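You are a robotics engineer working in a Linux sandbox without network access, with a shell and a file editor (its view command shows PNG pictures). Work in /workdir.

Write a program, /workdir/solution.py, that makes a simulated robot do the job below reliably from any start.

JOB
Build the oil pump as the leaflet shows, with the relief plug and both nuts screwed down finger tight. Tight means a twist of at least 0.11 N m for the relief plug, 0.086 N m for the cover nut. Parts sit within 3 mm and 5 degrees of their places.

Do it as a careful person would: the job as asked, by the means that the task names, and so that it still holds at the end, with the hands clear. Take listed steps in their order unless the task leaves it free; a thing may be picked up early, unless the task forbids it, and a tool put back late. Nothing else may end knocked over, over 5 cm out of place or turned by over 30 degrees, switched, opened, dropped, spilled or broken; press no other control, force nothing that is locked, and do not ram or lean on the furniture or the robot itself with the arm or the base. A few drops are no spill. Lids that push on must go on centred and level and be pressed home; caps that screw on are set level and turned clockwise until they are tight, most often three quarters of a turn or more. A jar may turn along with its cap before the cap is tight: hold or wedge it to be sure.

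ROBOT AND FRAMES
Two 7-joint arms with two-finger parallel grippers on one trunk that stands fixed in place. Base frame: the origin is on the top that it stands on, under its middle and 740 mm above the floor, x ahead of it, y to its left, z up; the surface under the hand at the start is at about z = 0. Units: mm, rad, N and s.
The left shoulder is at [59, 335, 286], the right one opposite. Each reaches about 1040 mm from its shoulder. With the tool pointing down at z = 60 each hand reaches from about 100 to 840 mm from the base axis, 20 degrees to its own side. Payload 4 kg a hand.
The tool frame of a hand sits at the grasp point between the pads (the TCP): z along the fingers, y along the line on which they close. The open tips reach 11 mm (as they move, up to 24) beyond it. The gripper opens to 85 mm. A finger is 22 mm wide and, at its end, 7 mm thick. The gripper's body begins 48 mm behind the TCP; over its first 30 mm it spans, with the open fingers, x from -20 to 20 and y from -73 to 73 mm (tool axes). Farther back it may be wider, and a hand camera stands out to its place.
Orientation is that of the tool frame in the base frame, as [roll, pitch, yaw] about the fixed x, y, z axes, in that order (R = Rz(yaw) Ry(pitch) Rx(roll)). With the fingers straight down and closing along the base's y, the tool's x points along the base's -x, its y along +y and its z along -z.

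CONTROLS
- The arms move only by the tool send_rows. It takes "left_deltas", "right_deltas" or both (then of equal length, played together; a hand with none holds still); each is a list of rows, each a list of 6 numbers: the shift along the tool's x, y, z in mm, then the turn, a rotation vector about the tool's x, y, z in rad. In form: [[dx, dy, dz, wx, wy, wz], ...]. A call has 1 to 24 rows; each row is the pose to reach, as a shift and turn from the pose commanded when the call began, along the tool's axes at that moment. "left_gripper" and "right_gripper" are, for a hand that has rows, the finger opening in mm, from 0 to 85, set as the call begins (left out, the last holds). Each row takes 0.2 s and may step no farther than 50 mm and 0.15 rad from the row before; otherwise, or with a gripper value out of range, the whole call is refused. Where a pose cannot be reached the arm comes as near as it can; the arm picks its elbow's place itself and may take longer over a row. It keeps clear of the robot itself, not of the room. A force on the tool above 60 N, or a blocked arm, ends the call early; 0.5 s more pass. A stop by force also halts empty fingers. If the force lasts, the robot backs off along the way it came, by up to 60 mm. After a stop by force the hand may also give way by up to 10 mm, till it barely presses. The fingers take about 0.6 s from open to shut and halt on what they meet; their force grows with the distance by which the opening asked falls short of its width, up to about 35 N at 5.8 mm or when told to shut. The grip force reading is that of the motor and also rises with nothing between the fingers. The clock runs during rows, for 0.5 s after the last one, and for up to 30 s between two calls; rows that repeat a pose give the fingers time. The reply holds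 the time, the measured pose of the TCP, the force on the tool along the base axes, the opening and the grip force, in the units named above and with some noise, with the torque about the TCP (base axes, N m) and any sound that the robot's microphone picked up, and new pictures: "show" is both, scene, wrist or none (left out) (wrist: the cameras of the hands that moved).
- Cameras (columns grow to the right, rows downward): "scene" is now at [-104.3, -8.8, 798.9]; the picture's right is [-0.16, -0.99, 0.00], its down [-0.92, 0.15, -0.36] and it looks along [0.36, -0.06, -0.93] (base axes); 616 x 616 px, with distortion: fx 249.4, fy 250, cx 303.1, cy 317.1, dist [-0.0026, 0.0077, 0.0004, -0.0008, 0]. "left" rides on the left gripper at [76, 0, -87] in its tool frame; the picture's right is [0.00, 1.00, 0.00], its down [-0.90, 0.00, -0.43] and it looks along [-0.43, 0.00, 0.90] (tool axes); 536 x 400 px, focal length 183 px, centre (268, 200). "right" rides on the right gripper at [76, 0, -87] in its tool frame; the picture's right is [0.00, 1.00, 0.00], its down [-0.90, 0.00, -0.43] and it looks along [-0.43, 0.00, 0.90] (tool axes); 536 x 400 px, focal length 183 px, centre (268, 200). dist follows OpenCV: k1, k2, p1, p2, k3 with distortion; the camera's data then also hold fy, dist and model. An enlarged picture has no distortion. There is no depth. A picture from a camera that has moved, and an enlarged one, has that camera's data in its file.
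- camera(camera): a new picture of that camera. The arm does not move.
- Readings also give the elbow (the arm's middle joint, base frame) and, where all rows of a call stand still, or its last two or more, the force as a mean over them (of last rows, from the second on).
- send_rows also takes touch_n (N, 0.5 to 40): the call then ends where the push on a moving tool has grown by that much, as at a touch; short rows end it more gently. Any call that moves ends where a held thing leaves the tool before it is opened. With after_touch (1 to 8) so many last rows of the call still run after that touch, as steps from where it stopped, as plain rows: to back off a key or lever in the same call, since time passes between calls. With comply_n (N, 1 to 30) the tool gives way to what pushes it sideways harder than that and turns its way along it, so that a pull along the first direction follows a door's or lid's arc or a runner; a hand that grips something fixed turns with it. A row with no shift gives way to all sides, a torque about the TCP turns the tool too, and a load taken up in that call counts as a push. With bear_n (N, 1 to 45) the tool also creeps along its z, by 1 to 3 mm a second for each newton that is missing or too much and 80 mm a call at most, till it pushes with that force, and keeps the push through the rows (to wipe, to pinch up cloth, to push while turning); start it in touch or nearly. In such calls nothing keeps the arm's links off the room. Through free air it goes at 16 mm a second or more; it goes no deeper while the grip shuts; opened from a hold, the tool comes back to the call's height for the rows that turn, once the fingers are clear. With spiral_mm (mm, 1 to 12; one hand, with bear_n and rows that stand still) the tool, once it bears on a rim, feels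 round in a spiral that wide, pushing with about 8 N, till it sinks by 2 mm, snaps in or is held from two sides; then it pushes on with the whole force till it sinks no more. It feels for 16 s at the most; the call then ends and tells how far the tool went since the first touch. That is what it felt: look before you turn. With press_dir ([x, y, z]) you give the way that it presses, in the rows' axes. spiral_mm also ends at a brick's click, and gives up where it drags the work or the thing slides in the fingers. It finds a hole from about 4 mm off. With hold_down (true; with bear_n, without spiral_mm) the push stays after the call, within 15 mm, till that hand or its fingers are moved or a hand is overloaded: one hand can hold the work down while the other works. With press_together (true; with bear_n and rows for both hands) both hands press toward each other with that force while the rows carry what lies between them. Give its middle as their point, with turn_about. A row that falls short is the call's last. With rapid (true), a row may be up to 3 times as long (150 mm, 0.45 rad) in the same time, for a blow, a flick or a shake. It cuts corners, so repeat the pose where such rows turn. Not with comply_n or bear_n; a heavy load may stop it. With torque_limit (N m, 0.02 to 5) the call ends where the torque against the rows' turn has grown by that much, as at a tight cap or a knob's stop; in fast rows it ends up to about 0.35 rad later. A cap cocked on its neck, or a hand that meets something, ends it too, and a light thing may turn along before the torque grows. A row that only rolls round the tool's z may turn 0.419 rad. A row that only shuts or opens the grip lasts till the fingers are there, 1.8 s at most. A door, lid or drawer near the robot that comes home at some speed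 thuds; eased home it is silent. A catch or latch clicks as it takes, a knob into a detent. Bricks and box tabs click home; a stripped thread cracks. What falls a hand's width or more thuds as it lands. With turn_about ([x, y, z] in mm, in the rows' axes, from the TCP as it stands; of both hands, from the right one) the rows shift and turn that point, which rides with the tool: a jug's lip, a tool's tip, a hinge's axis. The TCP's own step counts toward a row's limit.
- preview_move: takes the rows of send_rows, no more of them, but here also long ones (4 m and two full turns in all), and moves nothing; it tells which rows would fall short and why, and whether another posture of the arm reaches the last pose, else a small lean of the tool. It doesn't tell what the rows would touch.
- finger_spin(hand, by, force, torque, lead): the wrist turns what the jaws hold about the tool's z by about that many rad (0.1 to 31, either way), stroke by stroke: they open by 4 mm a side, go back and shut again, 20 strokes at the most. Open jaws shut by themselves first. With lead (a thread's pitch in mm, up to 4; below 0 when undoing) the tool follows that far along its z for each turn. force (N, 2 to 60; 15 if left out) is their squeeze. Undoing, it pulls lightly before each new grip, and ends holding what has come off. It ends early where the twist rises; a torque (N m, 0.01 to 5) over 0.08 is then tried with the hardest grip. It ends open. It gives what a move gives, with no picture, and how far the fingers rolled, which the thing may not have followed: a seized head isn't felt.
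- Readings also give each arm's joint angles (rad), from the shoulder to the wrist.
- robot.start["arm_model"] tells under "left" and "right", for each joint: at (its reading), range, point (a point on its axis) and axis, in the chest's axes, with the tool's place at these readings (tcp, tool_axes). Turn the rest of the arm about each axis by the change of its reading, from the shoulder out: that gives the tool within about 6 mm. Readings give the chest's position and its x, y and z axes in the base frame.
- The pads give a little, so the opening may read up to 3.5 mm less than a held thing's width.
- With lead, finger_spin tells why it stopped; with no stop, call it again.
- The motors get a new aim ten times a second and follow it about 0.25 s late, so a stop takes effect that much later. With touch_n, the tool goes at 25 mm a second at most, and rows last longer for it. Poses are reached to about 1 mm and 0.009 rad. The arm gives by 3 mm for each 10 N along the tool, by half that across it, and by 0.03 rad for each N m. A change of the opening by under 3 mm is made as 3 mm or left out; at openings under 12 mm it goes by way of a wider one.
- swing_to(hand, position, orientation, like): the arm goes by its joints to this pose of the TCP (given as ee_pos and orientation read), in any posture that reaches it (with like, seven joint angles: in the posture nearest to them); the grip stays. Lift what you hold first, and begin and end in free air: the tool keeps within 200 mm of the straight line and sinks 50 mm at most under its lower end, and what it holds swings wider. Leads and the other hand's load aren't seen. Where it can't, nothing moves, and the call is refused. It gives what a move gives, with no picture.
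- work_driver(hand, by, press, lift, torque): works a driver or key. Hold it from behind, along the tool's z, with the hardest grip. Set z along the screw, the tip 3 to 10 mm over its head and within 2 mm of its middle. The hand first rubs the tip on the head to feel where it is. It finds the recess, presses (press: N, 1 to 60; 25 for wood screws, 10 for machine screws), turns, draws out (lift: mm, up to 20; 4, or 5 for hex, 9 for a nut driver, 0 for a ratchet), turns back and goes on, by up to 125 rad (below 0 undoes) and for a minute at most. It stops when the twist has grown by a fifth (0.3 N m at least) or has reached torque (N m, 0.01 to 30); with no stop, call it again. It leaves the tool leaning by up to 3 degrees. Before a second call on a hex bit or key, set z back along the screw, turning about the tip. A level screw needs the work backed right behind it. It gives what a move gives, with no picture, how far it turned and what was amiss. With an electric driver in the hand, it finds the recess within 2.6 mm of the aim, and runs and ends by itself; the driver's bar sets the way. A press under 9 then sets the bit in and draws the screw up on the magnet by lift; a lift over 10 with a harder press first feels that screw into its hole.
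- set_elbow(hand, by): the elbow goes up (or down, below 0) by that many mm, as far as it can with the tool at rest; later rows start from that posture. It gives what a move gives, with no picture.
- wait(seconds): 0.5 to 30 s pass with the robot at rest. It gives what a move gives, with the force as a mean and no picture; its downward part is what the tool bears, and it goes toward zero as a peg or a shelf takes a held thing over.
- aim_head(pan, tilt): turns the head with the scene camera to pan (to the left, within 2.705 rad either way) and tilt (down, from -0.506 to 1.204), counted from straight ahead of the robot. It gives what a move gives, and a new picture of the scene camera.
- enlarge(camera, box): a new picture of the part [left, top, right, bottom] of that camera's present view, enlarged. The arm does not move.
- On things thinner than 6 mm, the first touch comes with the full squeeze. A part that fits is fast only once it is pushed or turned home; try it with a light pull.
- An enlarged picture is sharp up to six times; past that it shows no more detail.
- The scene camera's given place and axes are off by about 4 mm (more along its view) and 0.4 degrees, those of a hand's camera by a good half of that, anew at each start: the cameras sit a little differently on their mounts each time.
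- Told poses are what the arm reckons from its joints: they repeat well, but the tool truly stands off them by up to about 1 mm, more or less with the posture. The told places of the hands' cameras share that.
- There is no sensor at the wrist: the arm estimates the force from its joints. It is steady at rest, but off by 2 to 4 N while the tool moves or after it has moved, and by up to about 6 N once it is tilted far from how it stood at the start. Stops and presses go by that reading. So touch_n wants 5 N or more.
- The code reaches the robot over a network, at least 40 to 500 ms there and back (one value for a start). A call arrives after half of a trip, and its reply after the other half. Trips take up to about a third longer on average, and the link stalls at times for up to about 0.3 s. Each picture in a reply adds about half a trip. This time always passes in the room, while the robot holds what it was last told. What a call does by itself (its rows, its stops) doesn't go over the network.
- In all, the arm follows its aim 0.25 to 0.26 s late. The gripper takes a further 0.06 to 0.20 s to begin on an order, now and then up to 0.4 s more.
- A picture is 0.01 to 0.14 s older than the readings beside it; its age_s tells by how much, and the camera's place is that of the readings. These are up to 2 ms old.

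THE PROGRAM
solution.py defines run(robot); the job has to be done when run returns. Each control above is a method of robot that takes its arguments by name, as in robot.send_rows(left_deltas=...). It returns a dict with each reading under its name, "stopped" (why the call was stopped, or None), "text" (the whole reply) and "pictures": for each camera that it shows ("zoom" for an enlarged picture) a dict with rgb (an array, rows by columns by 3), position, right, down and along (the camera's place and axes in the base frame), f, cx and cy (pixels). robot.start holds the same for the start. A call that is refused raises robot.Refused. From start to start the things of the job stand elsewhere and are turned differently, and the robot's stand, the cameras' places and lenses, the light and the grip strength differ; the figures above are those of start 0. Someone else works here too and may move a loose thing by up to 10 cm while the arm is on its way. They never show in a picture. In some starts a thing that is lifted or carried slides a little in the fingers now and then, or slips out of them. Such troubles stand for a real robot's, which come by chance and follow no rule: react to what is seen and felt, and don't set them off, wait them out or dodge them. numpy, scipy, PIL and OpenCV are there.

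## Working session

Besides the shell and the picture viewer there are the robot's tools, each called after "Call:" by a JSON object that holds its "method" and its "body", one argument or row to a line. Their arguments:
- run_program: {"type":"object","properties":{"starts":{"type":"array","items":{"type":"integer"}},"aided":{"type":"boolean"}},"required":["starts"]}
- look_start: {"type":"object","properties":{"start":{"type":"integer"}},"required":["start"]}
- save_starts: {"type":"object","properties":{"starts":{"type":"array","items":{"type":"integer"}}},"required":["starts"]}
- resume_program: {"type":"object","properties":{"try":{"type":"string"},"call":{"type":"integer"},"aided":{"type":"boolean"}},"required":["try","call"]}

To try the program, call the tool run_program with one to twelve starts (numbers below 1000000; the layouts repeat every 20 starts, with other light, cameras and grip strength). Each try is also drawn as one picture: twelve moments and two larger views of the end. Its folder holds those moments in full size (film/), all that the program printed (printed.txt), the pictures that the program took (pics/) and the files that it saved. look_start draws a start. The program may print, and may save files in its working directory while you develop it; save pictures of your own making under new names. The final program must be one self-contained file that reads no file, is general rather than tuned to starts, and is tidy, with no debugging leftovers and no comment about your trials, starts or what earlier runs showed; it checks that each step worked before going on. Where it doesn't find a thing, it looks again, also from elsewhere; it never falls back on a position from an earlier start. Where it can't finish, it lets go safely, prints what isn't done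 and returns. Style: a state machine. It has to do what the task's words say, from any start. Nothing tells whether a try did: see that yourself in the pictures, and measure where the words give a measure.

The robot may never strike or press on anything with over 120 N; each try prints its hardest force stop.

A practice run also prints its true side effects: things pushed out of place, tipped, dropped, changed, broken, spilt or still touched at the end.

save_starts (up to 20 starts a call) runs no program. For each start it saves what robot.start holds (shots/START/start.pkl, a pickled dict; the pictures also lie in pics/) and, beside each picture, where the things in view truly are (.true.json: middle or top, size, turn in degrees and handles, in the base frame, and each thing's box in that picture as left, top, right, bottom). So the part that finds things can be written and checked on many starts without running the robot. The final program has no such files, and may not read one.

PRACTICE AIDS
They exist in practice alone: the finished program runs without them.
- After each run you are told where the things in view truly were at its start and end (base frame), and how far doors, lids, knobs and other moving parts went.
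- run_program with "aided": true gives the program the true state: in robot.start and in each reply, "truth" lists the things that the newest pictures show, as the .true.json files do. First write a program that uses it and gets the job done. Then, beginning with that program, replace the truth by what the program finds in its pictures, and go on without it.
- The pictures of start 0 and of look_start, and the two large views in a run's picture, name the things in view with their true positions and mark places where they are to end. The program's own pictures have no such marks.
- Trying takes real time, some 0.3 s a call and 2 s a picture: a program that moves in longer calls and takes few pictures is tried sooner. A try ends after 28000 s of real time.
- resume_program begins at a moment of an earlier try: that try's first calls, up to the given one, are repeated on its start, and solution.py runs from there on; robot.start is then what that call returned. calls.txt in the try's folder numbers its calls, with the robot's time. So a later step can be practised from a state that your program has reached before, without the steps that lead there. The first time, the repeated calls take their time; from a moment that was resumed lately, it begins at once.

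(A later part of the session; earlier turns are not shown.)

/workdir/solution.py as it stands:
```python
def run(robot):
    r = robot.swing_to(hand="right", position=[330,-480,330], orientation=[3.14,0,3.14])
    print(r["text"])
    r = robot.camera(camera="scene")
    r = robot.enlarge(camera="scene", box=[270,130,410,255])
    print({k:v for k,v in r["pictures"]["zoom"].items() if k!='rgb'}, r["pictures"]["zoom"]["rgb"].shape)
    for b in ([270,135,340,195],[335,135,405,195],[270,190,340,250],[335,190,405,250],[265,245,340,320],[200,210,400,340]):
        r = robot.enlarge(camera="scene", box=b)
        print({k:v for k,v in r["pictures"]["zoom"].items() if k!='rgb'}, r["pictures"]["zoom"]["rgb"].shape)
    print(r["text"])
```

View /workdir/runs/002_start0/pics/003_zoom.png

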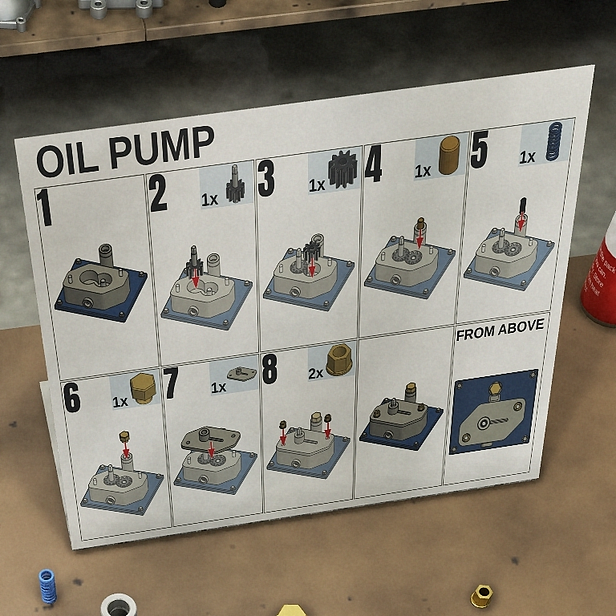

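View /workdir/runs/002_start0/pics/008_zoom.png

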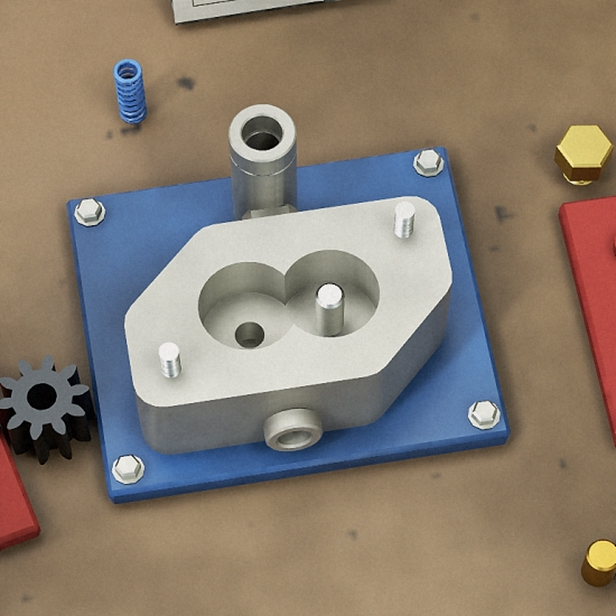

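View /workdir/runs/002_start0/pics/009_zoom.png

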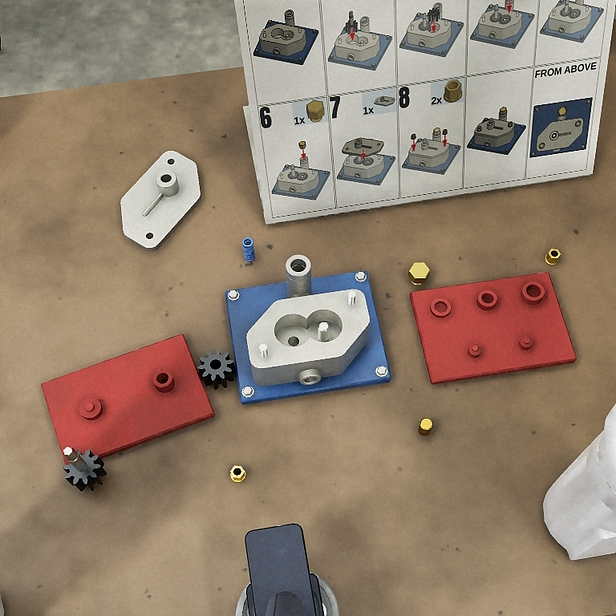

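View /workdir/runs/002_start0/film.png

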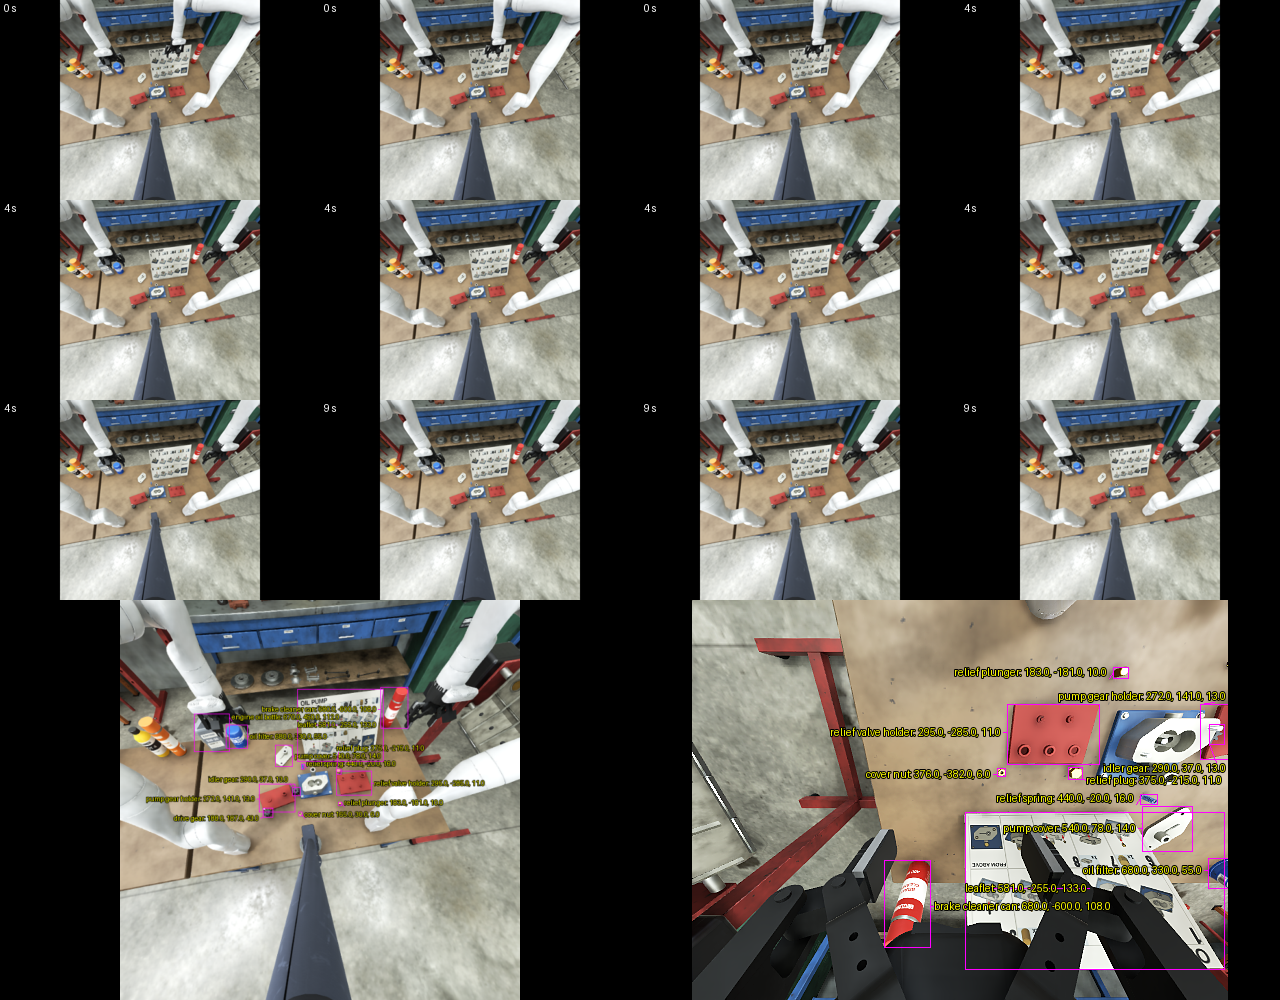

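```bash
cd /workdir; python3 - <<'E'
import cv2, numpy as np
p='runs/002_start0/pics/'
a=[cv2.imread(p+f'00{i}_zoom.png') for i in (4,5,6,7)]
cv2.imwrite('dev/leaf.png',np.vstack([np.hstack(a[:2]),np.hstack(a[2:])]))
ims=[]
for s in range(20):
    im=cv2.imread(f'shots/{s}/pics/000_scene.png')
    c=im[100:400,108:508].copy()
    cv2.putText(c,str(s),(5,20),0,0.7,(0,255,255),2)
    ims.append(c)
cv2.imwrite('dev/all.png',np.vstack([np.hstack(ims[i*4:i*4+4]) for i in range(5)]))
E
```

```text
(no output)
```

View /workdir/dev/leaf.png

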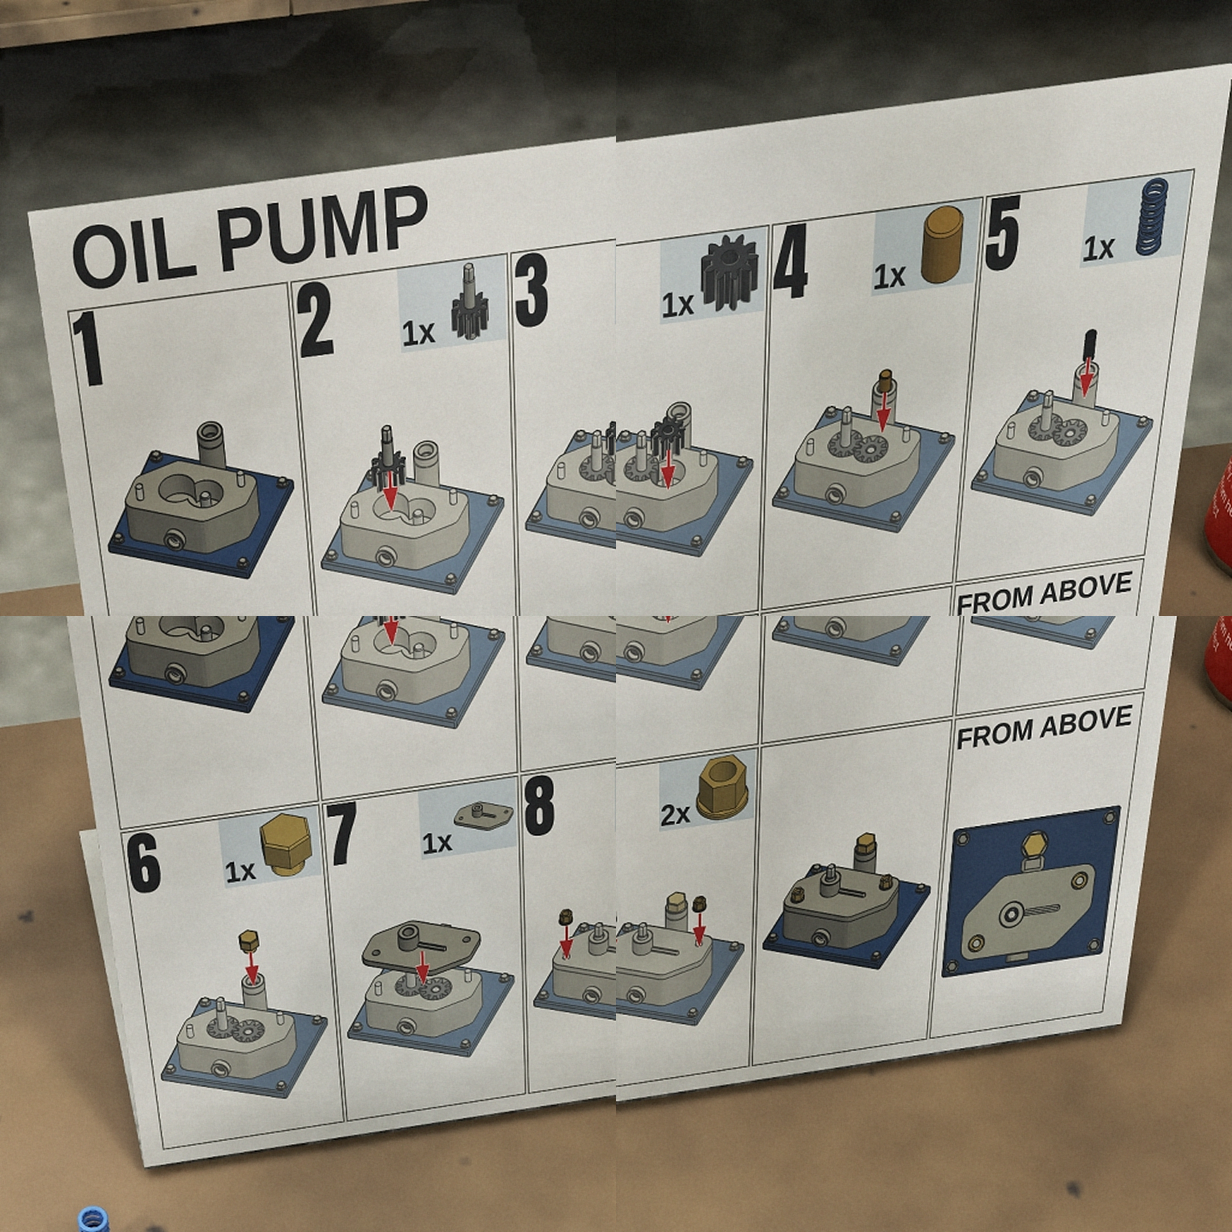

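View /workdir/dev/all.png

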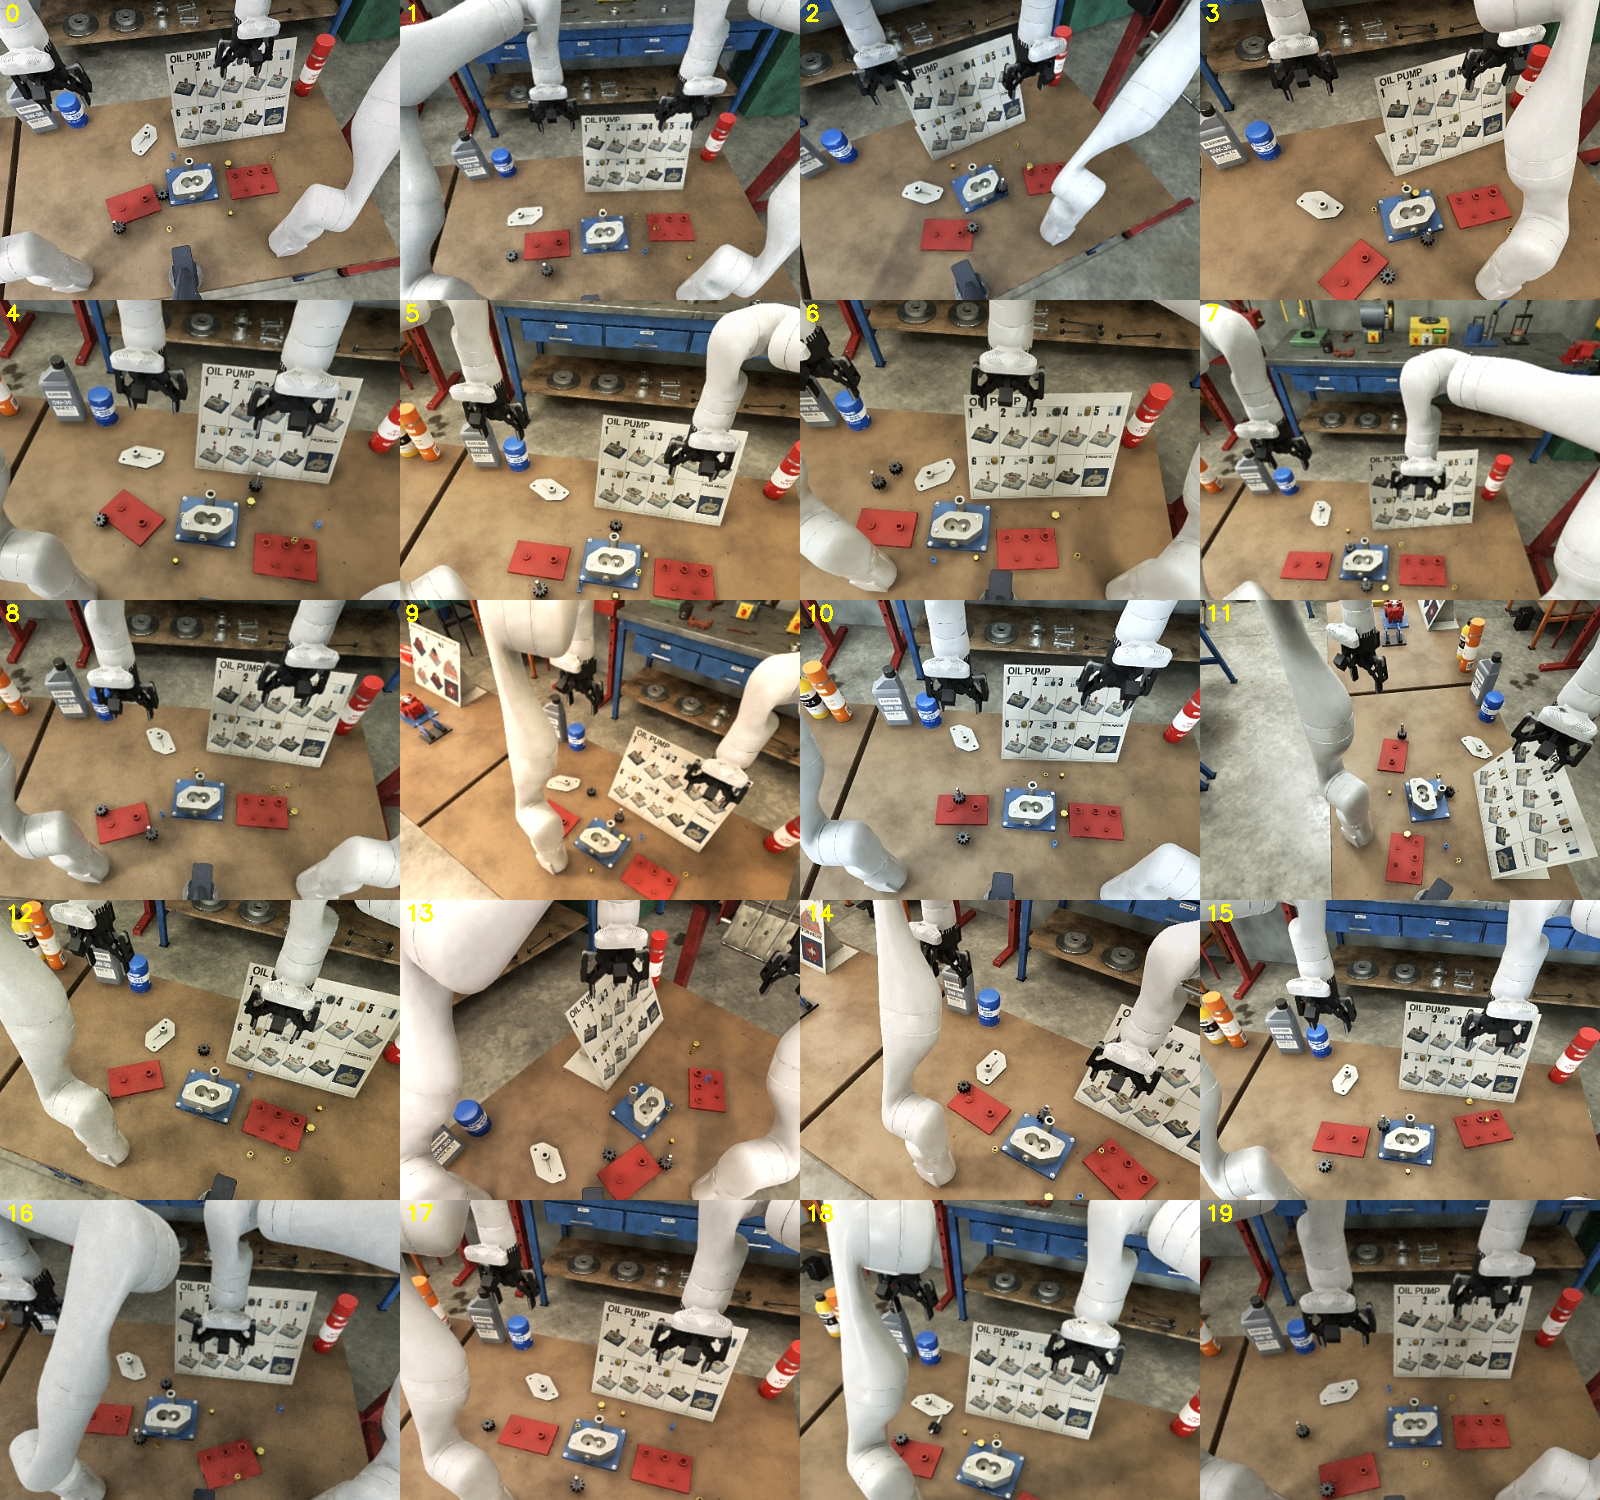

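```bash
cd /workdir; python3 --version; python3 -m pip list 2>/dev/null | head -40; which gcc g++ cc; mkdir -p src; cat > dev/lib0.py <<'E'
import numpy as np, pickle, time
from scipy.spatial.transform import Rotation as Rot
def down(yaw):
    """tool pointing down; yaw 0: tool x = -base x"""
    return Rot.from_euler('z', yaw).as_matrix() @ np.diag([-1.,1,-1])
class Arm:
    def __init__(s, robot, hand):
        s.r=robot; s.h=hand; s.take(robot.start); s.cp=s.p.copy(); s.cR=s.R.copy()
    def take(s, rep):
        s.rep=rep; h=s.h
        s.p=np.array(rep[h+'_ee_pos'],float); s.R=Rot.from_euler('xyz',rep[h+'_orientation']).as_matrix()
        s.f=np.array(rep[h+'_ft_force']); s.w=rep[h+'_width']; s.q=np.array(rep[h+'_joint angles'])
        return rep
    def rows(s, rows, grip=None, **kw):
        a={s.h+'_deltas':[[float(v) for v in r] for r in rows]}
        if grip is not None: a[s.h+'_gripper']=float(grip)
        rep=s.take(s.r.send_rows(**a,**kw))
        if rep['stopped'] or 'bear_n' in kw or 'comply_n' in kw:
            s.cp=s.p.copy(); s.cR=s.R.copy()
        else:
            l=np.array(rows[-1],float); s.cp=s.cp+s.cR@l[:3]; s.cR=s.cR@Rot.from_rotvec(l[3:]).as_matrix()
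        return rep
    def move(s, p, R=None, step=45., rstep=0.14, grip=None, hold=0, **kw):
        p=np.array(p,float); R=s.cR if R is None else R
        while True:
            d=s.cR.T@(p-s.cp); w=Rot.from_matrix(s.cR.T@R).as_rotvec()
            n=max(1,int(np.ceil(np.linalg.norm(d)/step)),int(np.ceil(np.linalg.norm(w)/rstep)))
            rows=[np.r_[d,w]*(i+1)/n for i in range(min(n,24-hold))]
            last=n<=24-hold
            if last: rows+=[rows[-1]]*hold
            rep=s.rows(rows,grip,**kw)
            if last or rep['stopped']: return rep
    def fine(s,p,R,n=2):
        for i in range(n):
            d=s.R.T@(np.array(p)-s.p); w=Rot.from_matrix(s.R.T@R).as_rotvec()
            s.rows([np.r_[d,w]]*2)
    def swing(s,p,R,**kw):
        rep=s.take(s.r.swing_to(hand=s.h,position=[float(v) for v in p],orientation=[float(v) for v in Rot.from_matrix(R).as_euler('xyz')],**kw))
        s.cp=np.array(p,float); s.cR=R.copy(); return rep
    def grip(s,w,n=1): return s.rows([[0]*6]*n,grip=w)
    def zoom(s,pt,rad):
        cam=s.p+s.R@np.array([76,0,-87.]); ax=s.R@np.array([[0,1,0],[-.9024,0,-.4309],[-.4309,0,.9024]]).T
        c=ax.T@(np.array(pt)-cam); u=268+183*c[0]/c[2]; v=200+183*c[1]/c[2]; r=max(183*rad/c[2],33.5)
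        rx=r*1.34
        u=min(max(u,rx),536-rx); v=min(max(v,r),400-r)
        rep=s.take(s.r.enlarge(camera=s.h,box=[int(u-rx),int(v-r),int(u+rx),int(v+r)]))
        pic=dict(rep['pictures']['zoom']); pic['tcp']=s.p.copy(); pic['R']=s.R.copy(); pic['w']=s.w; pic['hand']=s.h; pic['q']=s.q.copy()
        return pic
    def st(s,t=''):
        print(t,'p',s.p,'cmd-p',np.round(s.cp-s.p,2),'rot',np.round(Rot.from_matrix(s.cR@s.R.T).as_rotvec(),4),'f',s.f,'m',s.rep[s.h+'_moment'],'w',s.w,'ff',s.rep[s.h+'_finger_force'],'stop',s.rep['stopped'],'t',s.rep['clock'])
E
cat > dev/e1.py <<'E'
def run(robot):
    a=Arm(robot,'right'); l=Arm(robot,'left')
    l.swing([300,480,330],down(0)); l.st('l')
    P=np.array([305,-85,50.]); pics=[]
    a.move([305,-85,300],down(0)); a.st('up')
    for yaw,off,z in [(0,0,130),(0,76,130),(0.8,20,130),(1.5,20,130),(1.5,60,130),(-0.8,20,130),(-1.5,20,130),(-1.5,60,130),(0,-40,130),(0,76,190)]:
        R=down(yaw); p=np.r_[P[:2],z]-R[:,0]*off
        a.move(p,R); a.st('view')
        a.r.wait(seconds=0.5); 
        pics.append(a.zoom(P,70)); a.st(' after'); print('   ',a.q)
    a.move([305,-85,130],down(0)); a.st('m')
    for i in range(3):
        a.fine([305,-85,130],down(0),1); a.st('fine')
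    for dx in (0.3,0.6,0.9,0.6,0.3,0):
        a.move([305+dx,-85,130]+(a.cp-a.p)*0,None,hold=1); a.st('small')
    r=robot.camera(camera='right')
    for w in (60,40,20,10,0):
        a.grip(w,3); a.st('grip'); pics.append(a.zoom(a.p+a.R[:,2]*10,45))
    print(a.rep['text'])
    pickle.dump(pics,open('e1.pkl','wb'))
E
cat dev/lib0.py dev/e1.py > solution.py
```

```text
Python 3.13.15which: no gcc in (/usr/local/sbin:/usr/local/bin:/usr/sbin:/usr/bin:/sbin:/bin)
which: no g++ in (/usr/local/sbin:/usr/local/bin:/usr/sbin:/usr/bin:/sbin:/bin)
which: no cc in (/usr/local/sbin:/usr/local/bin:/usr/sbin:/usr/bin:/sbin:/bin)
```

Call:
{"method": "run_program", "body": {
  "starts": [0]
}}

```text
start 0: the program crashed; ended at 11 s after 5 calls; force stops 0; side effects: none; picture: runs/003_start0/film.png
truly, at the start (base frame, mm): drive gear middle [188.0, 187.0, 43.0], turned -170.0 degrees; idler gear middle [290.0, 37.0, 13.0], turned 164.0 degrees; relief plunger middle [183.0, -181.0, 10.0], turned -166.0 degrees; relief spring middle [440.0, -20.0, 16.0], turned 156.0 degrees; pump cover middle [540.0, 78.0, 14.0], turned 136.0 degrees; relief plug middle [375.0, -215.0, 11.0], turned -99.0 degrees; cover nut middle [165.0, 30.0, 6.0], turned -73.0 degrees; cover nut middle [376.0, -382.0, 6.0], turned -76.0 degrees; leaflet middle [581.0, -255.0, 133.0], turned -89.0 degrees; relief valve holder middle [295.0, -285.0, 11.0], turned -90.0 degrees; pump gear holder middle [272.0, 141.0, 13.0], turned -77.0 degrees; oil filter middle [680.0, 330.0, 55.0], turned -90.0 degrees; engine oil bottle middle [670.0, 450.0, 112.0], turned -82.0 degrees; brake cleaner can middle [680.0, -600.0, 108.0], turned -70.0 degrees
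truly, at the end (base frame, mm): drive gear middle [188.0, 187.0, 43.0], turned -170.0 degrees; idler gear middle [290.0, 37.0, 13.0], turned 164.0 degrees; relief plunger middle [183.0, -181.0, 10.0], turned -166.0 degrees; relief spring middle [440.0, -20.0, 16.0], turned 156.0 degrees; pump cover middle [540.0, 78.0, 14.0], turned 136.0 degrees; relief plug middle [375.0, -215.0, 11.0], turned -99.0 degrees; cover nut middle [165.0, 30.0, 6.0], turned -73.0 degrees; cover nut middle [376.0, -382.0, 6.0], turned -76.0 degrees; relief valve holder middle [295.0, -285.0, 11.0], turned -90.0 degrees; pump gear holder middle [272.0, 141.0, 13.0], turned -77.0 degrees; leaflet middle [581.0, -255.0, 133.0], turned -89.0 degrees; engine oil bottle middle [670.0, 450.0, 112.0], turned -82.0 degrees
l p [300.1 480.  329.7] cmd-p [-0.1  0.   0.3] rot [0.0016 0.003  0.0016] f [0.  1.9 0.1] m [-0.15, 0.38, 0.12] w 85.1 ff 0.0 stop None t 5.0
up p [304.2 -85.2 300.5] cmd-p [ 0.8  0.2 -0.5] rot [0.0016 0.002  0.0016] f [ 1.7 -0.1 -0.4] m [0.13, 0.17, 0.16] w 85.1 ff 0.0 stop None t 7.3
view p [304.3 -84.8 130.4] cmd-p [ 0.7 -0.2 -0.4] rot [ 0.0016 -0.002   0.0016] f [-0.5  0.4  0.2] m [-0.03, -0.13, 0.09] w 85.1 ff 0.1 stop None t 9.1
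Traceback (most recent call last):
  File "solution.py", line 60, in run
    pics.append(a.zoom(P,70)); a.st(' after'); print('   ',a.q)
                ~~~~~~^^^^^^
  File "solution.py", line 46, in zoom
    rep=s.take(s.r.enlarge(camera=s.h,box=[int(u-rx),int(v-r),int(u+rx),int(v+r)]))
  File "solution.py", line 11, in take
    s.p=np.array(rep[h+'_ee_pos'],float); s.R=Rot.from_euler('xyz',rep[h+'_orientation']).as_matrix()
                 ~~~^^^^^^^^^^^^^
KeyError: 'right_ee_pos'
```

```bash
cd /workdir; sed -i 's/rep=s.take(s.r.enlarge(camera=s.h,box=\[int(u-rx),int(v-r),int(u+rx),int(v+r)\]))/rep=s.r.enlarge(camera=s.h,box=[int(u-rx),int(v-r),int(u+rx),int(v+r)])/; ' dev/lib0.py; sed -i 's/a.r.wait(seconds=0.5); /a.take(a.r.wait(seconds=0.5))/' dev/e1.py; cat dev/lib0.py dev/e1.py > solution.py
```

```text
(no output)
```

Call:
{"method": "run_program", "body": {
  "starts": [0]
}}

```text
start 0: the program ran to its end; ended at 75 s after 53 calls; force stops 0; side effects: none; picture: runs/004_start0/film.png
truly, at the start (base frame, mm): drive gear middle [188.0, 187.0, 43.0], turned -170.0 degrees; idler gear middle [290.0, 37.0, 13.0], turned 164.0 degrees; relief plunger middle [183.0, -181.0, 10.0], turned -166.0 degrees; relief spring middle [440.0, -20.0, 16.0], turned 156.0 degrees; pump cover middle [540.0, 78.0, 14.0], turned 136.0 degrees; relief plug middle [375.0, -215.0, 11.0], turned -99.0 degrees; cover nut middle [165.0, 30.0, 6.0], turned -73.0 degrees; cover nut middle [376.0, -382.0, 6.0], turned -76.0 degrees; leaflet middle [581.0, -255.0, 133.0], turned -89.0 degrees; relief valve holder middle [295.0, -285.0, 11.0], turned -90.0 degrees; pump gear holder middle [272.0, 141.0, 13.0], turned -77.0 degrees; oil filter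 middle [680.0, 330.0, 55.0], turned -90.0 degrees; engine oil bottle middle [670.0, 450.0, 112.0], turned -82.0 degrees; brake cleaner can middle [680.0, -600.0, 108.0], turned -70.0 degrees
truly, at the end (base frame, mm): drive gear middle [188.0, 187.0, 43.0], turned -170.0 degrees; idler gear middle [290.0, 37.0, 13.0], turned 164.0 degrees; relief plunger middle [183.0, -181.0, 10.0], turned -166.0 degrees; relief spring middle [440.0, -20.0, 16.0], turned 156.0 degrees; pump cover middle [540.0, 78.0, 14.0], turned 136.0 degrees; relief plug middle [375.0, -215.0, 11.0], turned -99.0 degrees; cover nut middle [165.0, 30.0, 6.0], turned -73.0 degrees; cover nut middle [376.0, -382.0, 6.0], turned -76.0 degrees; relief valve holder middle [295.0, -285.0, 11.0], turned -90.0 degrees; pump gear holder middle [272.0, 141.0, 13.0], turned -77.0 degrees; leaflet middle [581.0, -255.0, 133.0], turned -89.0 degrees; engine oil bottle middle [670.0, 450.0, 112.0], turned -82.0 degrees
  0.2] rot [ 0.0022 -0.004   0.0012] f [-0.3  0.5 -1. ] m [-0.02, -0.04, 0.09] w 85.1 ff 0.1 stop None t 55.3
small p [305.2 -84.8 129.8] cmd-p [ 0.4 -0.2  0.2] rot [ 0.0022 -0.004   0.0012] f [-0.3  0.5 -1. ] m [-0.02, -0.05, 0.09] w 85.1 ff 0.2 stop None t 56.6
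small p [305.2 -84.8 129.8] cmd-p [ 0.7 -0.2  0.2] rot [ 0.0022 -0.004   0.0012] f [-0.3  0.5 -1. ] m [-0.02, -0.05, 0.08] w 85.1 ff 0.2 stop None t 58.0
small p [305.2 -84.8 129.8] cmd-p [ 0.4 -0.2  0.2] rot [ 0.0022 -0.004   0.0012] f [-0.3  0.5 -1. ] m [-0.02, -0.04, 0.09] w 85.1 ff 0.0 stop None t 59.3
small p [305.2 -84.8 129.8] cmd-p [ 0.1 -0.2  0.2] rot [ 0.0022 -0.004   0.0012] f [-0.4  0.5 -1. ] m [-0.02, -0.05, 0.09] w 85.1 ff 0.1 stop None t 60.6
small p [305.2 -84.8 129.8] cmd-p [-0.2 -0.2  0.2] rot [ 0.0022 -0.004   0.0012] f [-0.3  0.5 -0.9] m [-0.02, -0.05, 0.09] w 85.1 ff 0.0 stop None t 61.9
grip p [305.2 -84.9 129.7] cmd-p [-0.2 -0.1  0.3] rot [ 0.0022 -0.004   0.0012] f [-0.3  0.5 -1. ] m [-0.02, -0.05, 0.09] w 60.2 ff 0.0 stop None t 64.3
grip p [305.2 -84.9 129.7] cmd-p [-0.2 -0.1  0.3] rot [ 0.0022 -0.004   0.0012] f [-0.4  0.5 -0.9] m [-0.01, -0.05, 0.09] w 40.0 ff 0.1 stop None t 66.7
grip p [305.2 -84.9 129.6] cmd-p [-0.2 -0.1  0.4] rot [ 0.0022 -0.004   0.0012] f [-0.3  0.5 -0.9] m [-0.02, -0.05, 0.09] w 19.8 ff 0.1 stop None t 69.2
grip p [305.2 -84.9 129.6] cmd-p [-0.2 -0.1  0.4] rot [ 0.0022 -0.004   0.0012] f [-0.3  0.5 -0.9] m [-0.01, -0.04, 0.09] w 9.9 ff 0.0 stop None t 71.6
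grip p [304.9 -85.1 129.9] cmd-p [0.1 0.1 0.1] rot [ 0.0022 -0.004   0.0012] f [-0.3  0.3 -1.3] m [0.11, -0.01, 0.1] w 0.0 ff 26.1 stop None t 74.0
clock: 74.0
left_ee_pos: [300.0, 480.0, 330.1]
left_orientation: [-3.14, 0.003, 3.14]
left_ft_force: [-0.6, 2.1, 0.0]
left_mean force: [-0.55, 1.94, -0.14]
left_moment: [-0.14, 0.28, 0.1]
left_width: 85.1
left_finger_force: 0.0
left_joint angles: [1.52, -0.894, 0.935, 1.864, 0.709, 1.829, 2.548]
left_elbow: [50.8, 655.1, 553.8]
right_ee_pos: [304.9, -85.1, 129.9]
right_orientation: [-3.137, -0.002, 3.138]
right_ft_force: [-0.3, 0.3, -1.3]
right_mean force: [-0.32, 0.26, -1.26]
right_moment: [0.11, -0.01, 0.1]
right_width: 0.0
right_finger_force: 26.1
right_joint angles: [0.113, 0.536, -0.927, 2.066, 0.586, 0.829, 1.747]
right_elbow: [270.1, -313.9, 649.9]
right joints allow a turn about the tool's z of: [6.283, -2.094]
chest position: [-0.1, -0.1, 285.7]
chest axes: [[1.0, 0.0, 0.0], [0.0, 1.0, 0.0], [0.0, 0.0, 1.0]]
head pan, tilt: [-0.157, 1.199]
```

```bash
cd /workdir; cut -c1-150 runs/004_start0/printed.txt | head -42; ls runs/004_start0 . ; python3 - <<'E'
import pickle,cv2,numpy as np,glob
f=glob.glob('runs/004_start0/**/e1.pkl',recursive=True)[0]
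P=pickle.load(open(f,'rb'))
for p in P: print(p['rgb'].shape,p['f'],p['cx'],p['cy'],p['position'],p['along'])
ims=[cv2.resize(p['rgb'][...,::-1],(536,400)) for p in P]
cv2.imwrite('dev/v.png',np.vstack([np.hstack(ims[i*3:i*3+3]) for i in range(5)]))
E
```

```text
l p [300.1 480.  329.7] cmd-p [-0.1  0.   0.3] rot [0.0016 0.003  0.0016] f [0.  1.9 0.1] m [-0.15, 0.38, 0.12] w 85.1 ff 0.0 stop None t 5.0
up p [304.2 -85.2 300.5] cmd-p [ 0.8  0.2 -0.5] rot [0.0016 0.002  0.0016] f [ 1.7 -0.1 -0.4] m [0.13, 0.17, 0.16] w 85.1 ff 0.0 stop None t 7.3
view p [304.3 -84.8 130.4] cmd-p [ 0.7 -0.2 -0.4] rot [ 0.0016 -0.002   0.0016] f [-0.5  0.4  0.2] m [-0.03, -0.13, 0.09] w 85.1 ff 0.1 stop None t 9.
 after p [304.3 -84.7 130.2] cmd-p [ 0.7 -0.3 -0.2] rot [-0.0006  0.001   0.0016] f [-0.8  0.3  0. ] m [0.01, -0.19, 0.12] w 85.1 ff 0.0 stop None t 1
    [ 0.105  0.536 -0.939  2.072  0.597  0.826  1.737]
view p [381.3 -85.1 129.5] cmd-p [-0.3  0.1  0.5] rot [-0.0004 -0.003   0.0016] f [-0.6 -0.2 -1.5] m [0.01, -0.08, -0.02] w 85.1 ff 0.0 stop None t 12
 after p [381.2 -84.8 129.8] cmd-p [-0.2 -0.2  0.2] rot [-0.0006  0.002   0.0016] f [-0.8 -0.7 -0.7] m [0.08, -0.09, -0.03] w 85.1 ff 0.0 stop None t 
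    [ 0.044  0.641 -0.904  1.892  0.632  0.922  1.883]
view p [318.9 -70.2 129.9] cmd-p [ 0.03 -0.45  0.1 ] rot [-0.0025  0.0003 -0.0006] f [ 1.  -0.3 -0.2] m [0.04, 0.07, -0.04] w 85.1 ff 0.0 stop None t 
 after p [318.8 -70.2 130. ] cmd-p [ 0.13 -0.45  0.  ] rot [-0.0039 -0.0012  0.0024] f [ 0.9  0.2 -0.1] m [-0.03, 0.08, -0.02] w 85.1 ff 0.1 stop None
    [ 0.028  0.682 -1.131  2.009  0.768  0.958  2.381]
view p [306.2 -64.8 130. ] cmd-p [ 0.21 -0.25  0.  ] rot [ 0.002  -0.0007 -0.0026] f [ 0.4  0.2 -0.6] m [0.07, -0.05, 0.05] w 85.1 ff 0.0 stop None t 
 after p [306.4 -65.  130.1] cmd-p [ 0.01 -0.05 -0.1 ] rot [ 0.002  -0.0005  0.0004] f [ 0.2  0.6 -0.6] m [0.02, -0.07, 0.07] w 85.1 ff 0.1 stop None 
    [ 0.005  0.791 -1.295  2.019  0.894  1.072  2.909]
view p [308.5 -24.3 130.3] cmd-p [ 0.74 -0.85 -0.3 ] rot [ 0.0029 -0.0018  0.0004] f [ 0.4 -0.9  0.2] m [0.17, 0.04, -0.04] w 85.1 ff 0.0 stop None t 
 after p [308.8 -24.9 130.1] cmd-p [ 0.44 -0.25 -0.1 ] rot [ 0.002  -0.0005  0.0004] f [ 0.6 -1.   0.3] m [0.16, 0.07, -0.03] w 85.1 ff 0.1 stop None 
    [ 0.122  0.824 -1.253  1.92   0.895  1.108  2.89 ]
view p [318.7 -99.1 130.3] cmd-p [ 0.23 -0.25 -0.3 ] rot [0.001  0.0018 0.0046] f [0.2 1.6 1.6] m [-0.18, 0.08, 0.06] w 85.1 ff 0.2 stop None t 30.2
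 after p [318.5 -99.  130.2] cmd-p [ 0.43 -0.35 -0.2 ] rot [0.0018 0.001  0.0006] f [0.  1.5 1.2] m [-0.15, 0.07, 0.07] w 85.1 ff 0.0 stop None t 31.7
    [ 0.19   0.456 -0.716  2.075  0.435  0.761  1.164]
view p [ 306.2 -104.6  130.4] cmd-p [ 0.21 -0.35 -0.4 ] rot [ 0.0021 -0.0015  0.0046] f [ 2.3  0.6 -0.3] m [0.08, 0.45, 0.08] w 85.1 ff 0.0 stop None 
 after p [ 306.2 -104.6  130.2] cmd-p [ 0.21 -0.35 -0.2 ] rot [ 0.0021 -0.0014  0.0016] f [ 2.3  0.7 -0.3] m [0.08, 0.45, 0.08] w 85.1 ff 0.1 stop Non
    [ 0.323  0.387 -0.532  2.115  0.297  0.714  0.59 ]
view p [ 308.9 -144.5  130. ] cmd-p [ 0.34 -0.35  0.  ] rot [ 0.0003 -0.0036  0.0016] f [0.6 1.6 0.4] m [-0.12, 0.11, 0.1] w 85.1 ff 0.1 stop None t 3
 after p [ 309.1 -144.   130.1] cmd-p [ 0.14 -0.85 -0.1 ] rot [ 0.0021 -0.0014  0.0016] f [0.3 1.3 0. ] m [-0.1, 0.06, 0.1] w 85.1 ff 0.0 stop None t 
    [ 0.206  0.346 -0.539  2.182  0.279  0.682  0.703]
view p [265.4 -84.2 130.7] cmd-p [-0.4 -0.8 -0.7] rot [ 0.0016 -0.002   0.0016] f [ 2.2 -2.2 -1.2] m [0.34, 0.25, 0.06] w 85.1 ff 0.1 stop None t 42.6
 after p [265.2 -85.1 130.4] cmd-p [-0.2  0.1 -0.4] rot [ 0.0016 -0.002   0.0016] f [ 1.5 -0.9  0.1] m [0.14, 0.19, 0.11] w 85.1 ff 0.0 stop None t 44
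    [ 0.161  0.482 -0.946  2.149  0.562  0.782  1.67 ]
view p [381.5 -85.6 190.1] cmd-p [-0.5  0.6 -0.1] rot [ 0.0016 -0.005   0.0016] f [-1.2  0.  -0.7] m [-0.08, -0.14, 0.11] w 85.1 ff 0.0 stop None t 46
 after p [381.3 -85.3 190.1] cmd-p [-0.3  0.3 -0.1] rot [ 0.0016 -0.002   0.0016] f [-1.1  0.5 -0.5] m [-0.13, -0.16, 0.1] w 85.1 ff 0.0 stop None t 4
    [-0.016  0.552 -0.983  1.801  0.518  1.075  1.983]
m p [304.5 -84.9 130.7] cmd-p [ 0.5 -0.1 -0.7] rot [ 0.0016 -0.      0.0016] f [ 1.1 -0.1  1.3] m [0.07, 0.28, 0.16] w 85.1 ff 0.0 stop None t 50.0
fine p [305.8 -84.8 129.5] cmd-p [-0.3 -0.3 -0.2] rot [ 0.0032 -0.002   0.0032] f [-0.7  1.   0. ] m [-0.1, 0.0, 0.08] w 85.1 ff 0.1 stop None t 51.3
fine p [304.5 -85.1 130.2] cmd-p [ 0.2 -0.2 -0.4] rot [-0.0024 -0.002  -0.0024] f [-1.1  0.2 -0.5] m [0.04, -0.1, 0.08] w 85.1 ff 0.0 stop None t 52.7
fine p [305.2 -84.9 129.8] cmd-p [ 0.  -0.3 -0.2] rot [ 0.0022 -0.004   0.0012] f [-0.3  0.6 -1. ] m [-0.03, -0.04, 0.09] w 85.1 ff 0.0 stop None t 54
small p [305.2 -84.8 129.8] cmd-p [ 0.1 -0.2  0.2] rot [ 0.0022 -0.004   0.0012] f [-0.3  0.5 -1. ] m [-0.02, -0.04, 0.09] w 85.1 ff 0.1 stop None t 5
small p [305.2 -84.8 129.8] cmd-p [ 0.4 -0.2  0.2] rot [ 0.0022 -0.004   0.0012] f [-0.3  0.5 -1. ] m [-0.02, -0.05, 0.09] w 85.1 ff 0.2 stop None t 5
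small p [305.2 -84.8 129.8] cmd-p [ 0.7 -0.2  0.2] rot [ 0.0022 -0.004   0.0012] f [-0.3  0.5 -1. ] m [-0.02, -0.05, 0.08] w 85.1 ff 0.2 stop None t 5
small p [305.2 -84.8 129.8] cmd-p [ 0.4 -0.2  0.2] rot [ 0.0022 -0.004   0.0012] f [-0.3  0.5 -1. ] m [-0.02, -0.04, 0.09] w 85.1 ff 0.0 stop None t 5
small p [305.2 -84.8 129.8] cmd-p [ 0.1 -0.2  0.2] rot [ 0.0022 -0.004   0.0012] f [-0.4  0.5 -1. ] m [-0.02, -0.05, 0.09] w 85.1 ff 0.1 stop None t 6
small p [305.2 -84.8 129.8] cmd-p [-0.2 -0.2  0.2] rot [ 0.0022 -0.004   0.0012] f [-0.3  0.5 -0.9] m [-0.02, -0.05, 0.09] w 85.1 ff 0.0 stop None t 6
.:
dev
pics
runs
shots
solution.py
src
start0

runs/004_start0:
calls.txt
e1.pkl
film
film.png
pics
printed.txt
solution.py
(400, 536, 3) 526.7 270.9 210.1 [229.3 -84.9 216.5] [ 0.4308 -0.0012 -0.9024]
(400, 536, 3) 428.2 270.3 407.0 [306.4 -85.2 216. ] [ 0.4312 -0.0012 -0.9023]
(400, 536, 3) 498.0 272.1 263.9 [ 266.9 -125.2  216.3] [ 0.2998  0.3112 -0.9018]
(400, 536, 3) 498.0 269.4 262.6 [ 301.7 -140.8  216.9] [ 0.0312  0.4281 -0.9032]
(400, 536, 3) 449.2 270.5 365.6 [ 304.4 -100.9  216.7] [ 0.0313  0.428  -0.9032]
(400, 536, 3) 498.1 268.0 261.2 [266.8 -44.8 216.5] [ 0.3009 -0.3108 -0.9016]
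(400, 536, 3) 500.6 268.0 262.9 [301.8 -29.4 216.4] [ 0.0274 -0.4314 -0.9018]
(400, 536, 3) 449.2 269.2 363.2 [305.1 -68.8 216.3] [ 0.0273 -0.4313 -0.9018]
(400, 536, 3) 572.0 269.6 109.4 [190.6 -85.4 217.1] [ 0.4284 -0.0022 -0.9036]
(400, 536, 3) 584.0 268.0 479.2 [306.4 -85.5 276.5] [ 0.4286 -0.0024 -0.9035]
(400, 536, 3) 534.4 269.5 81.8 [230.5 -84.8 216.3] [ 0.4277 -0.006  -0.9039]
(400, 536, 3) 534.4 269.5 81.8 [230.5 -84.8 216.3] [ 0.4277 -0.0061 -0.9039]
(400, 536, 3) 534.4 269.5 81.8 [230.5 -84.8 216.2] [ 0.4276 -0.0061 -0.9039]
(400, 536, 3) 534.4 269.5 81.8 [230.5 -84.8 216.2] [ 0.4276 -0.0061 -0.9039]
(400, 536, 3) 534.4 269.5 81.8 [230.2 -85.  216.5] [ 0.4275 -0.0062 -0.9039]
```

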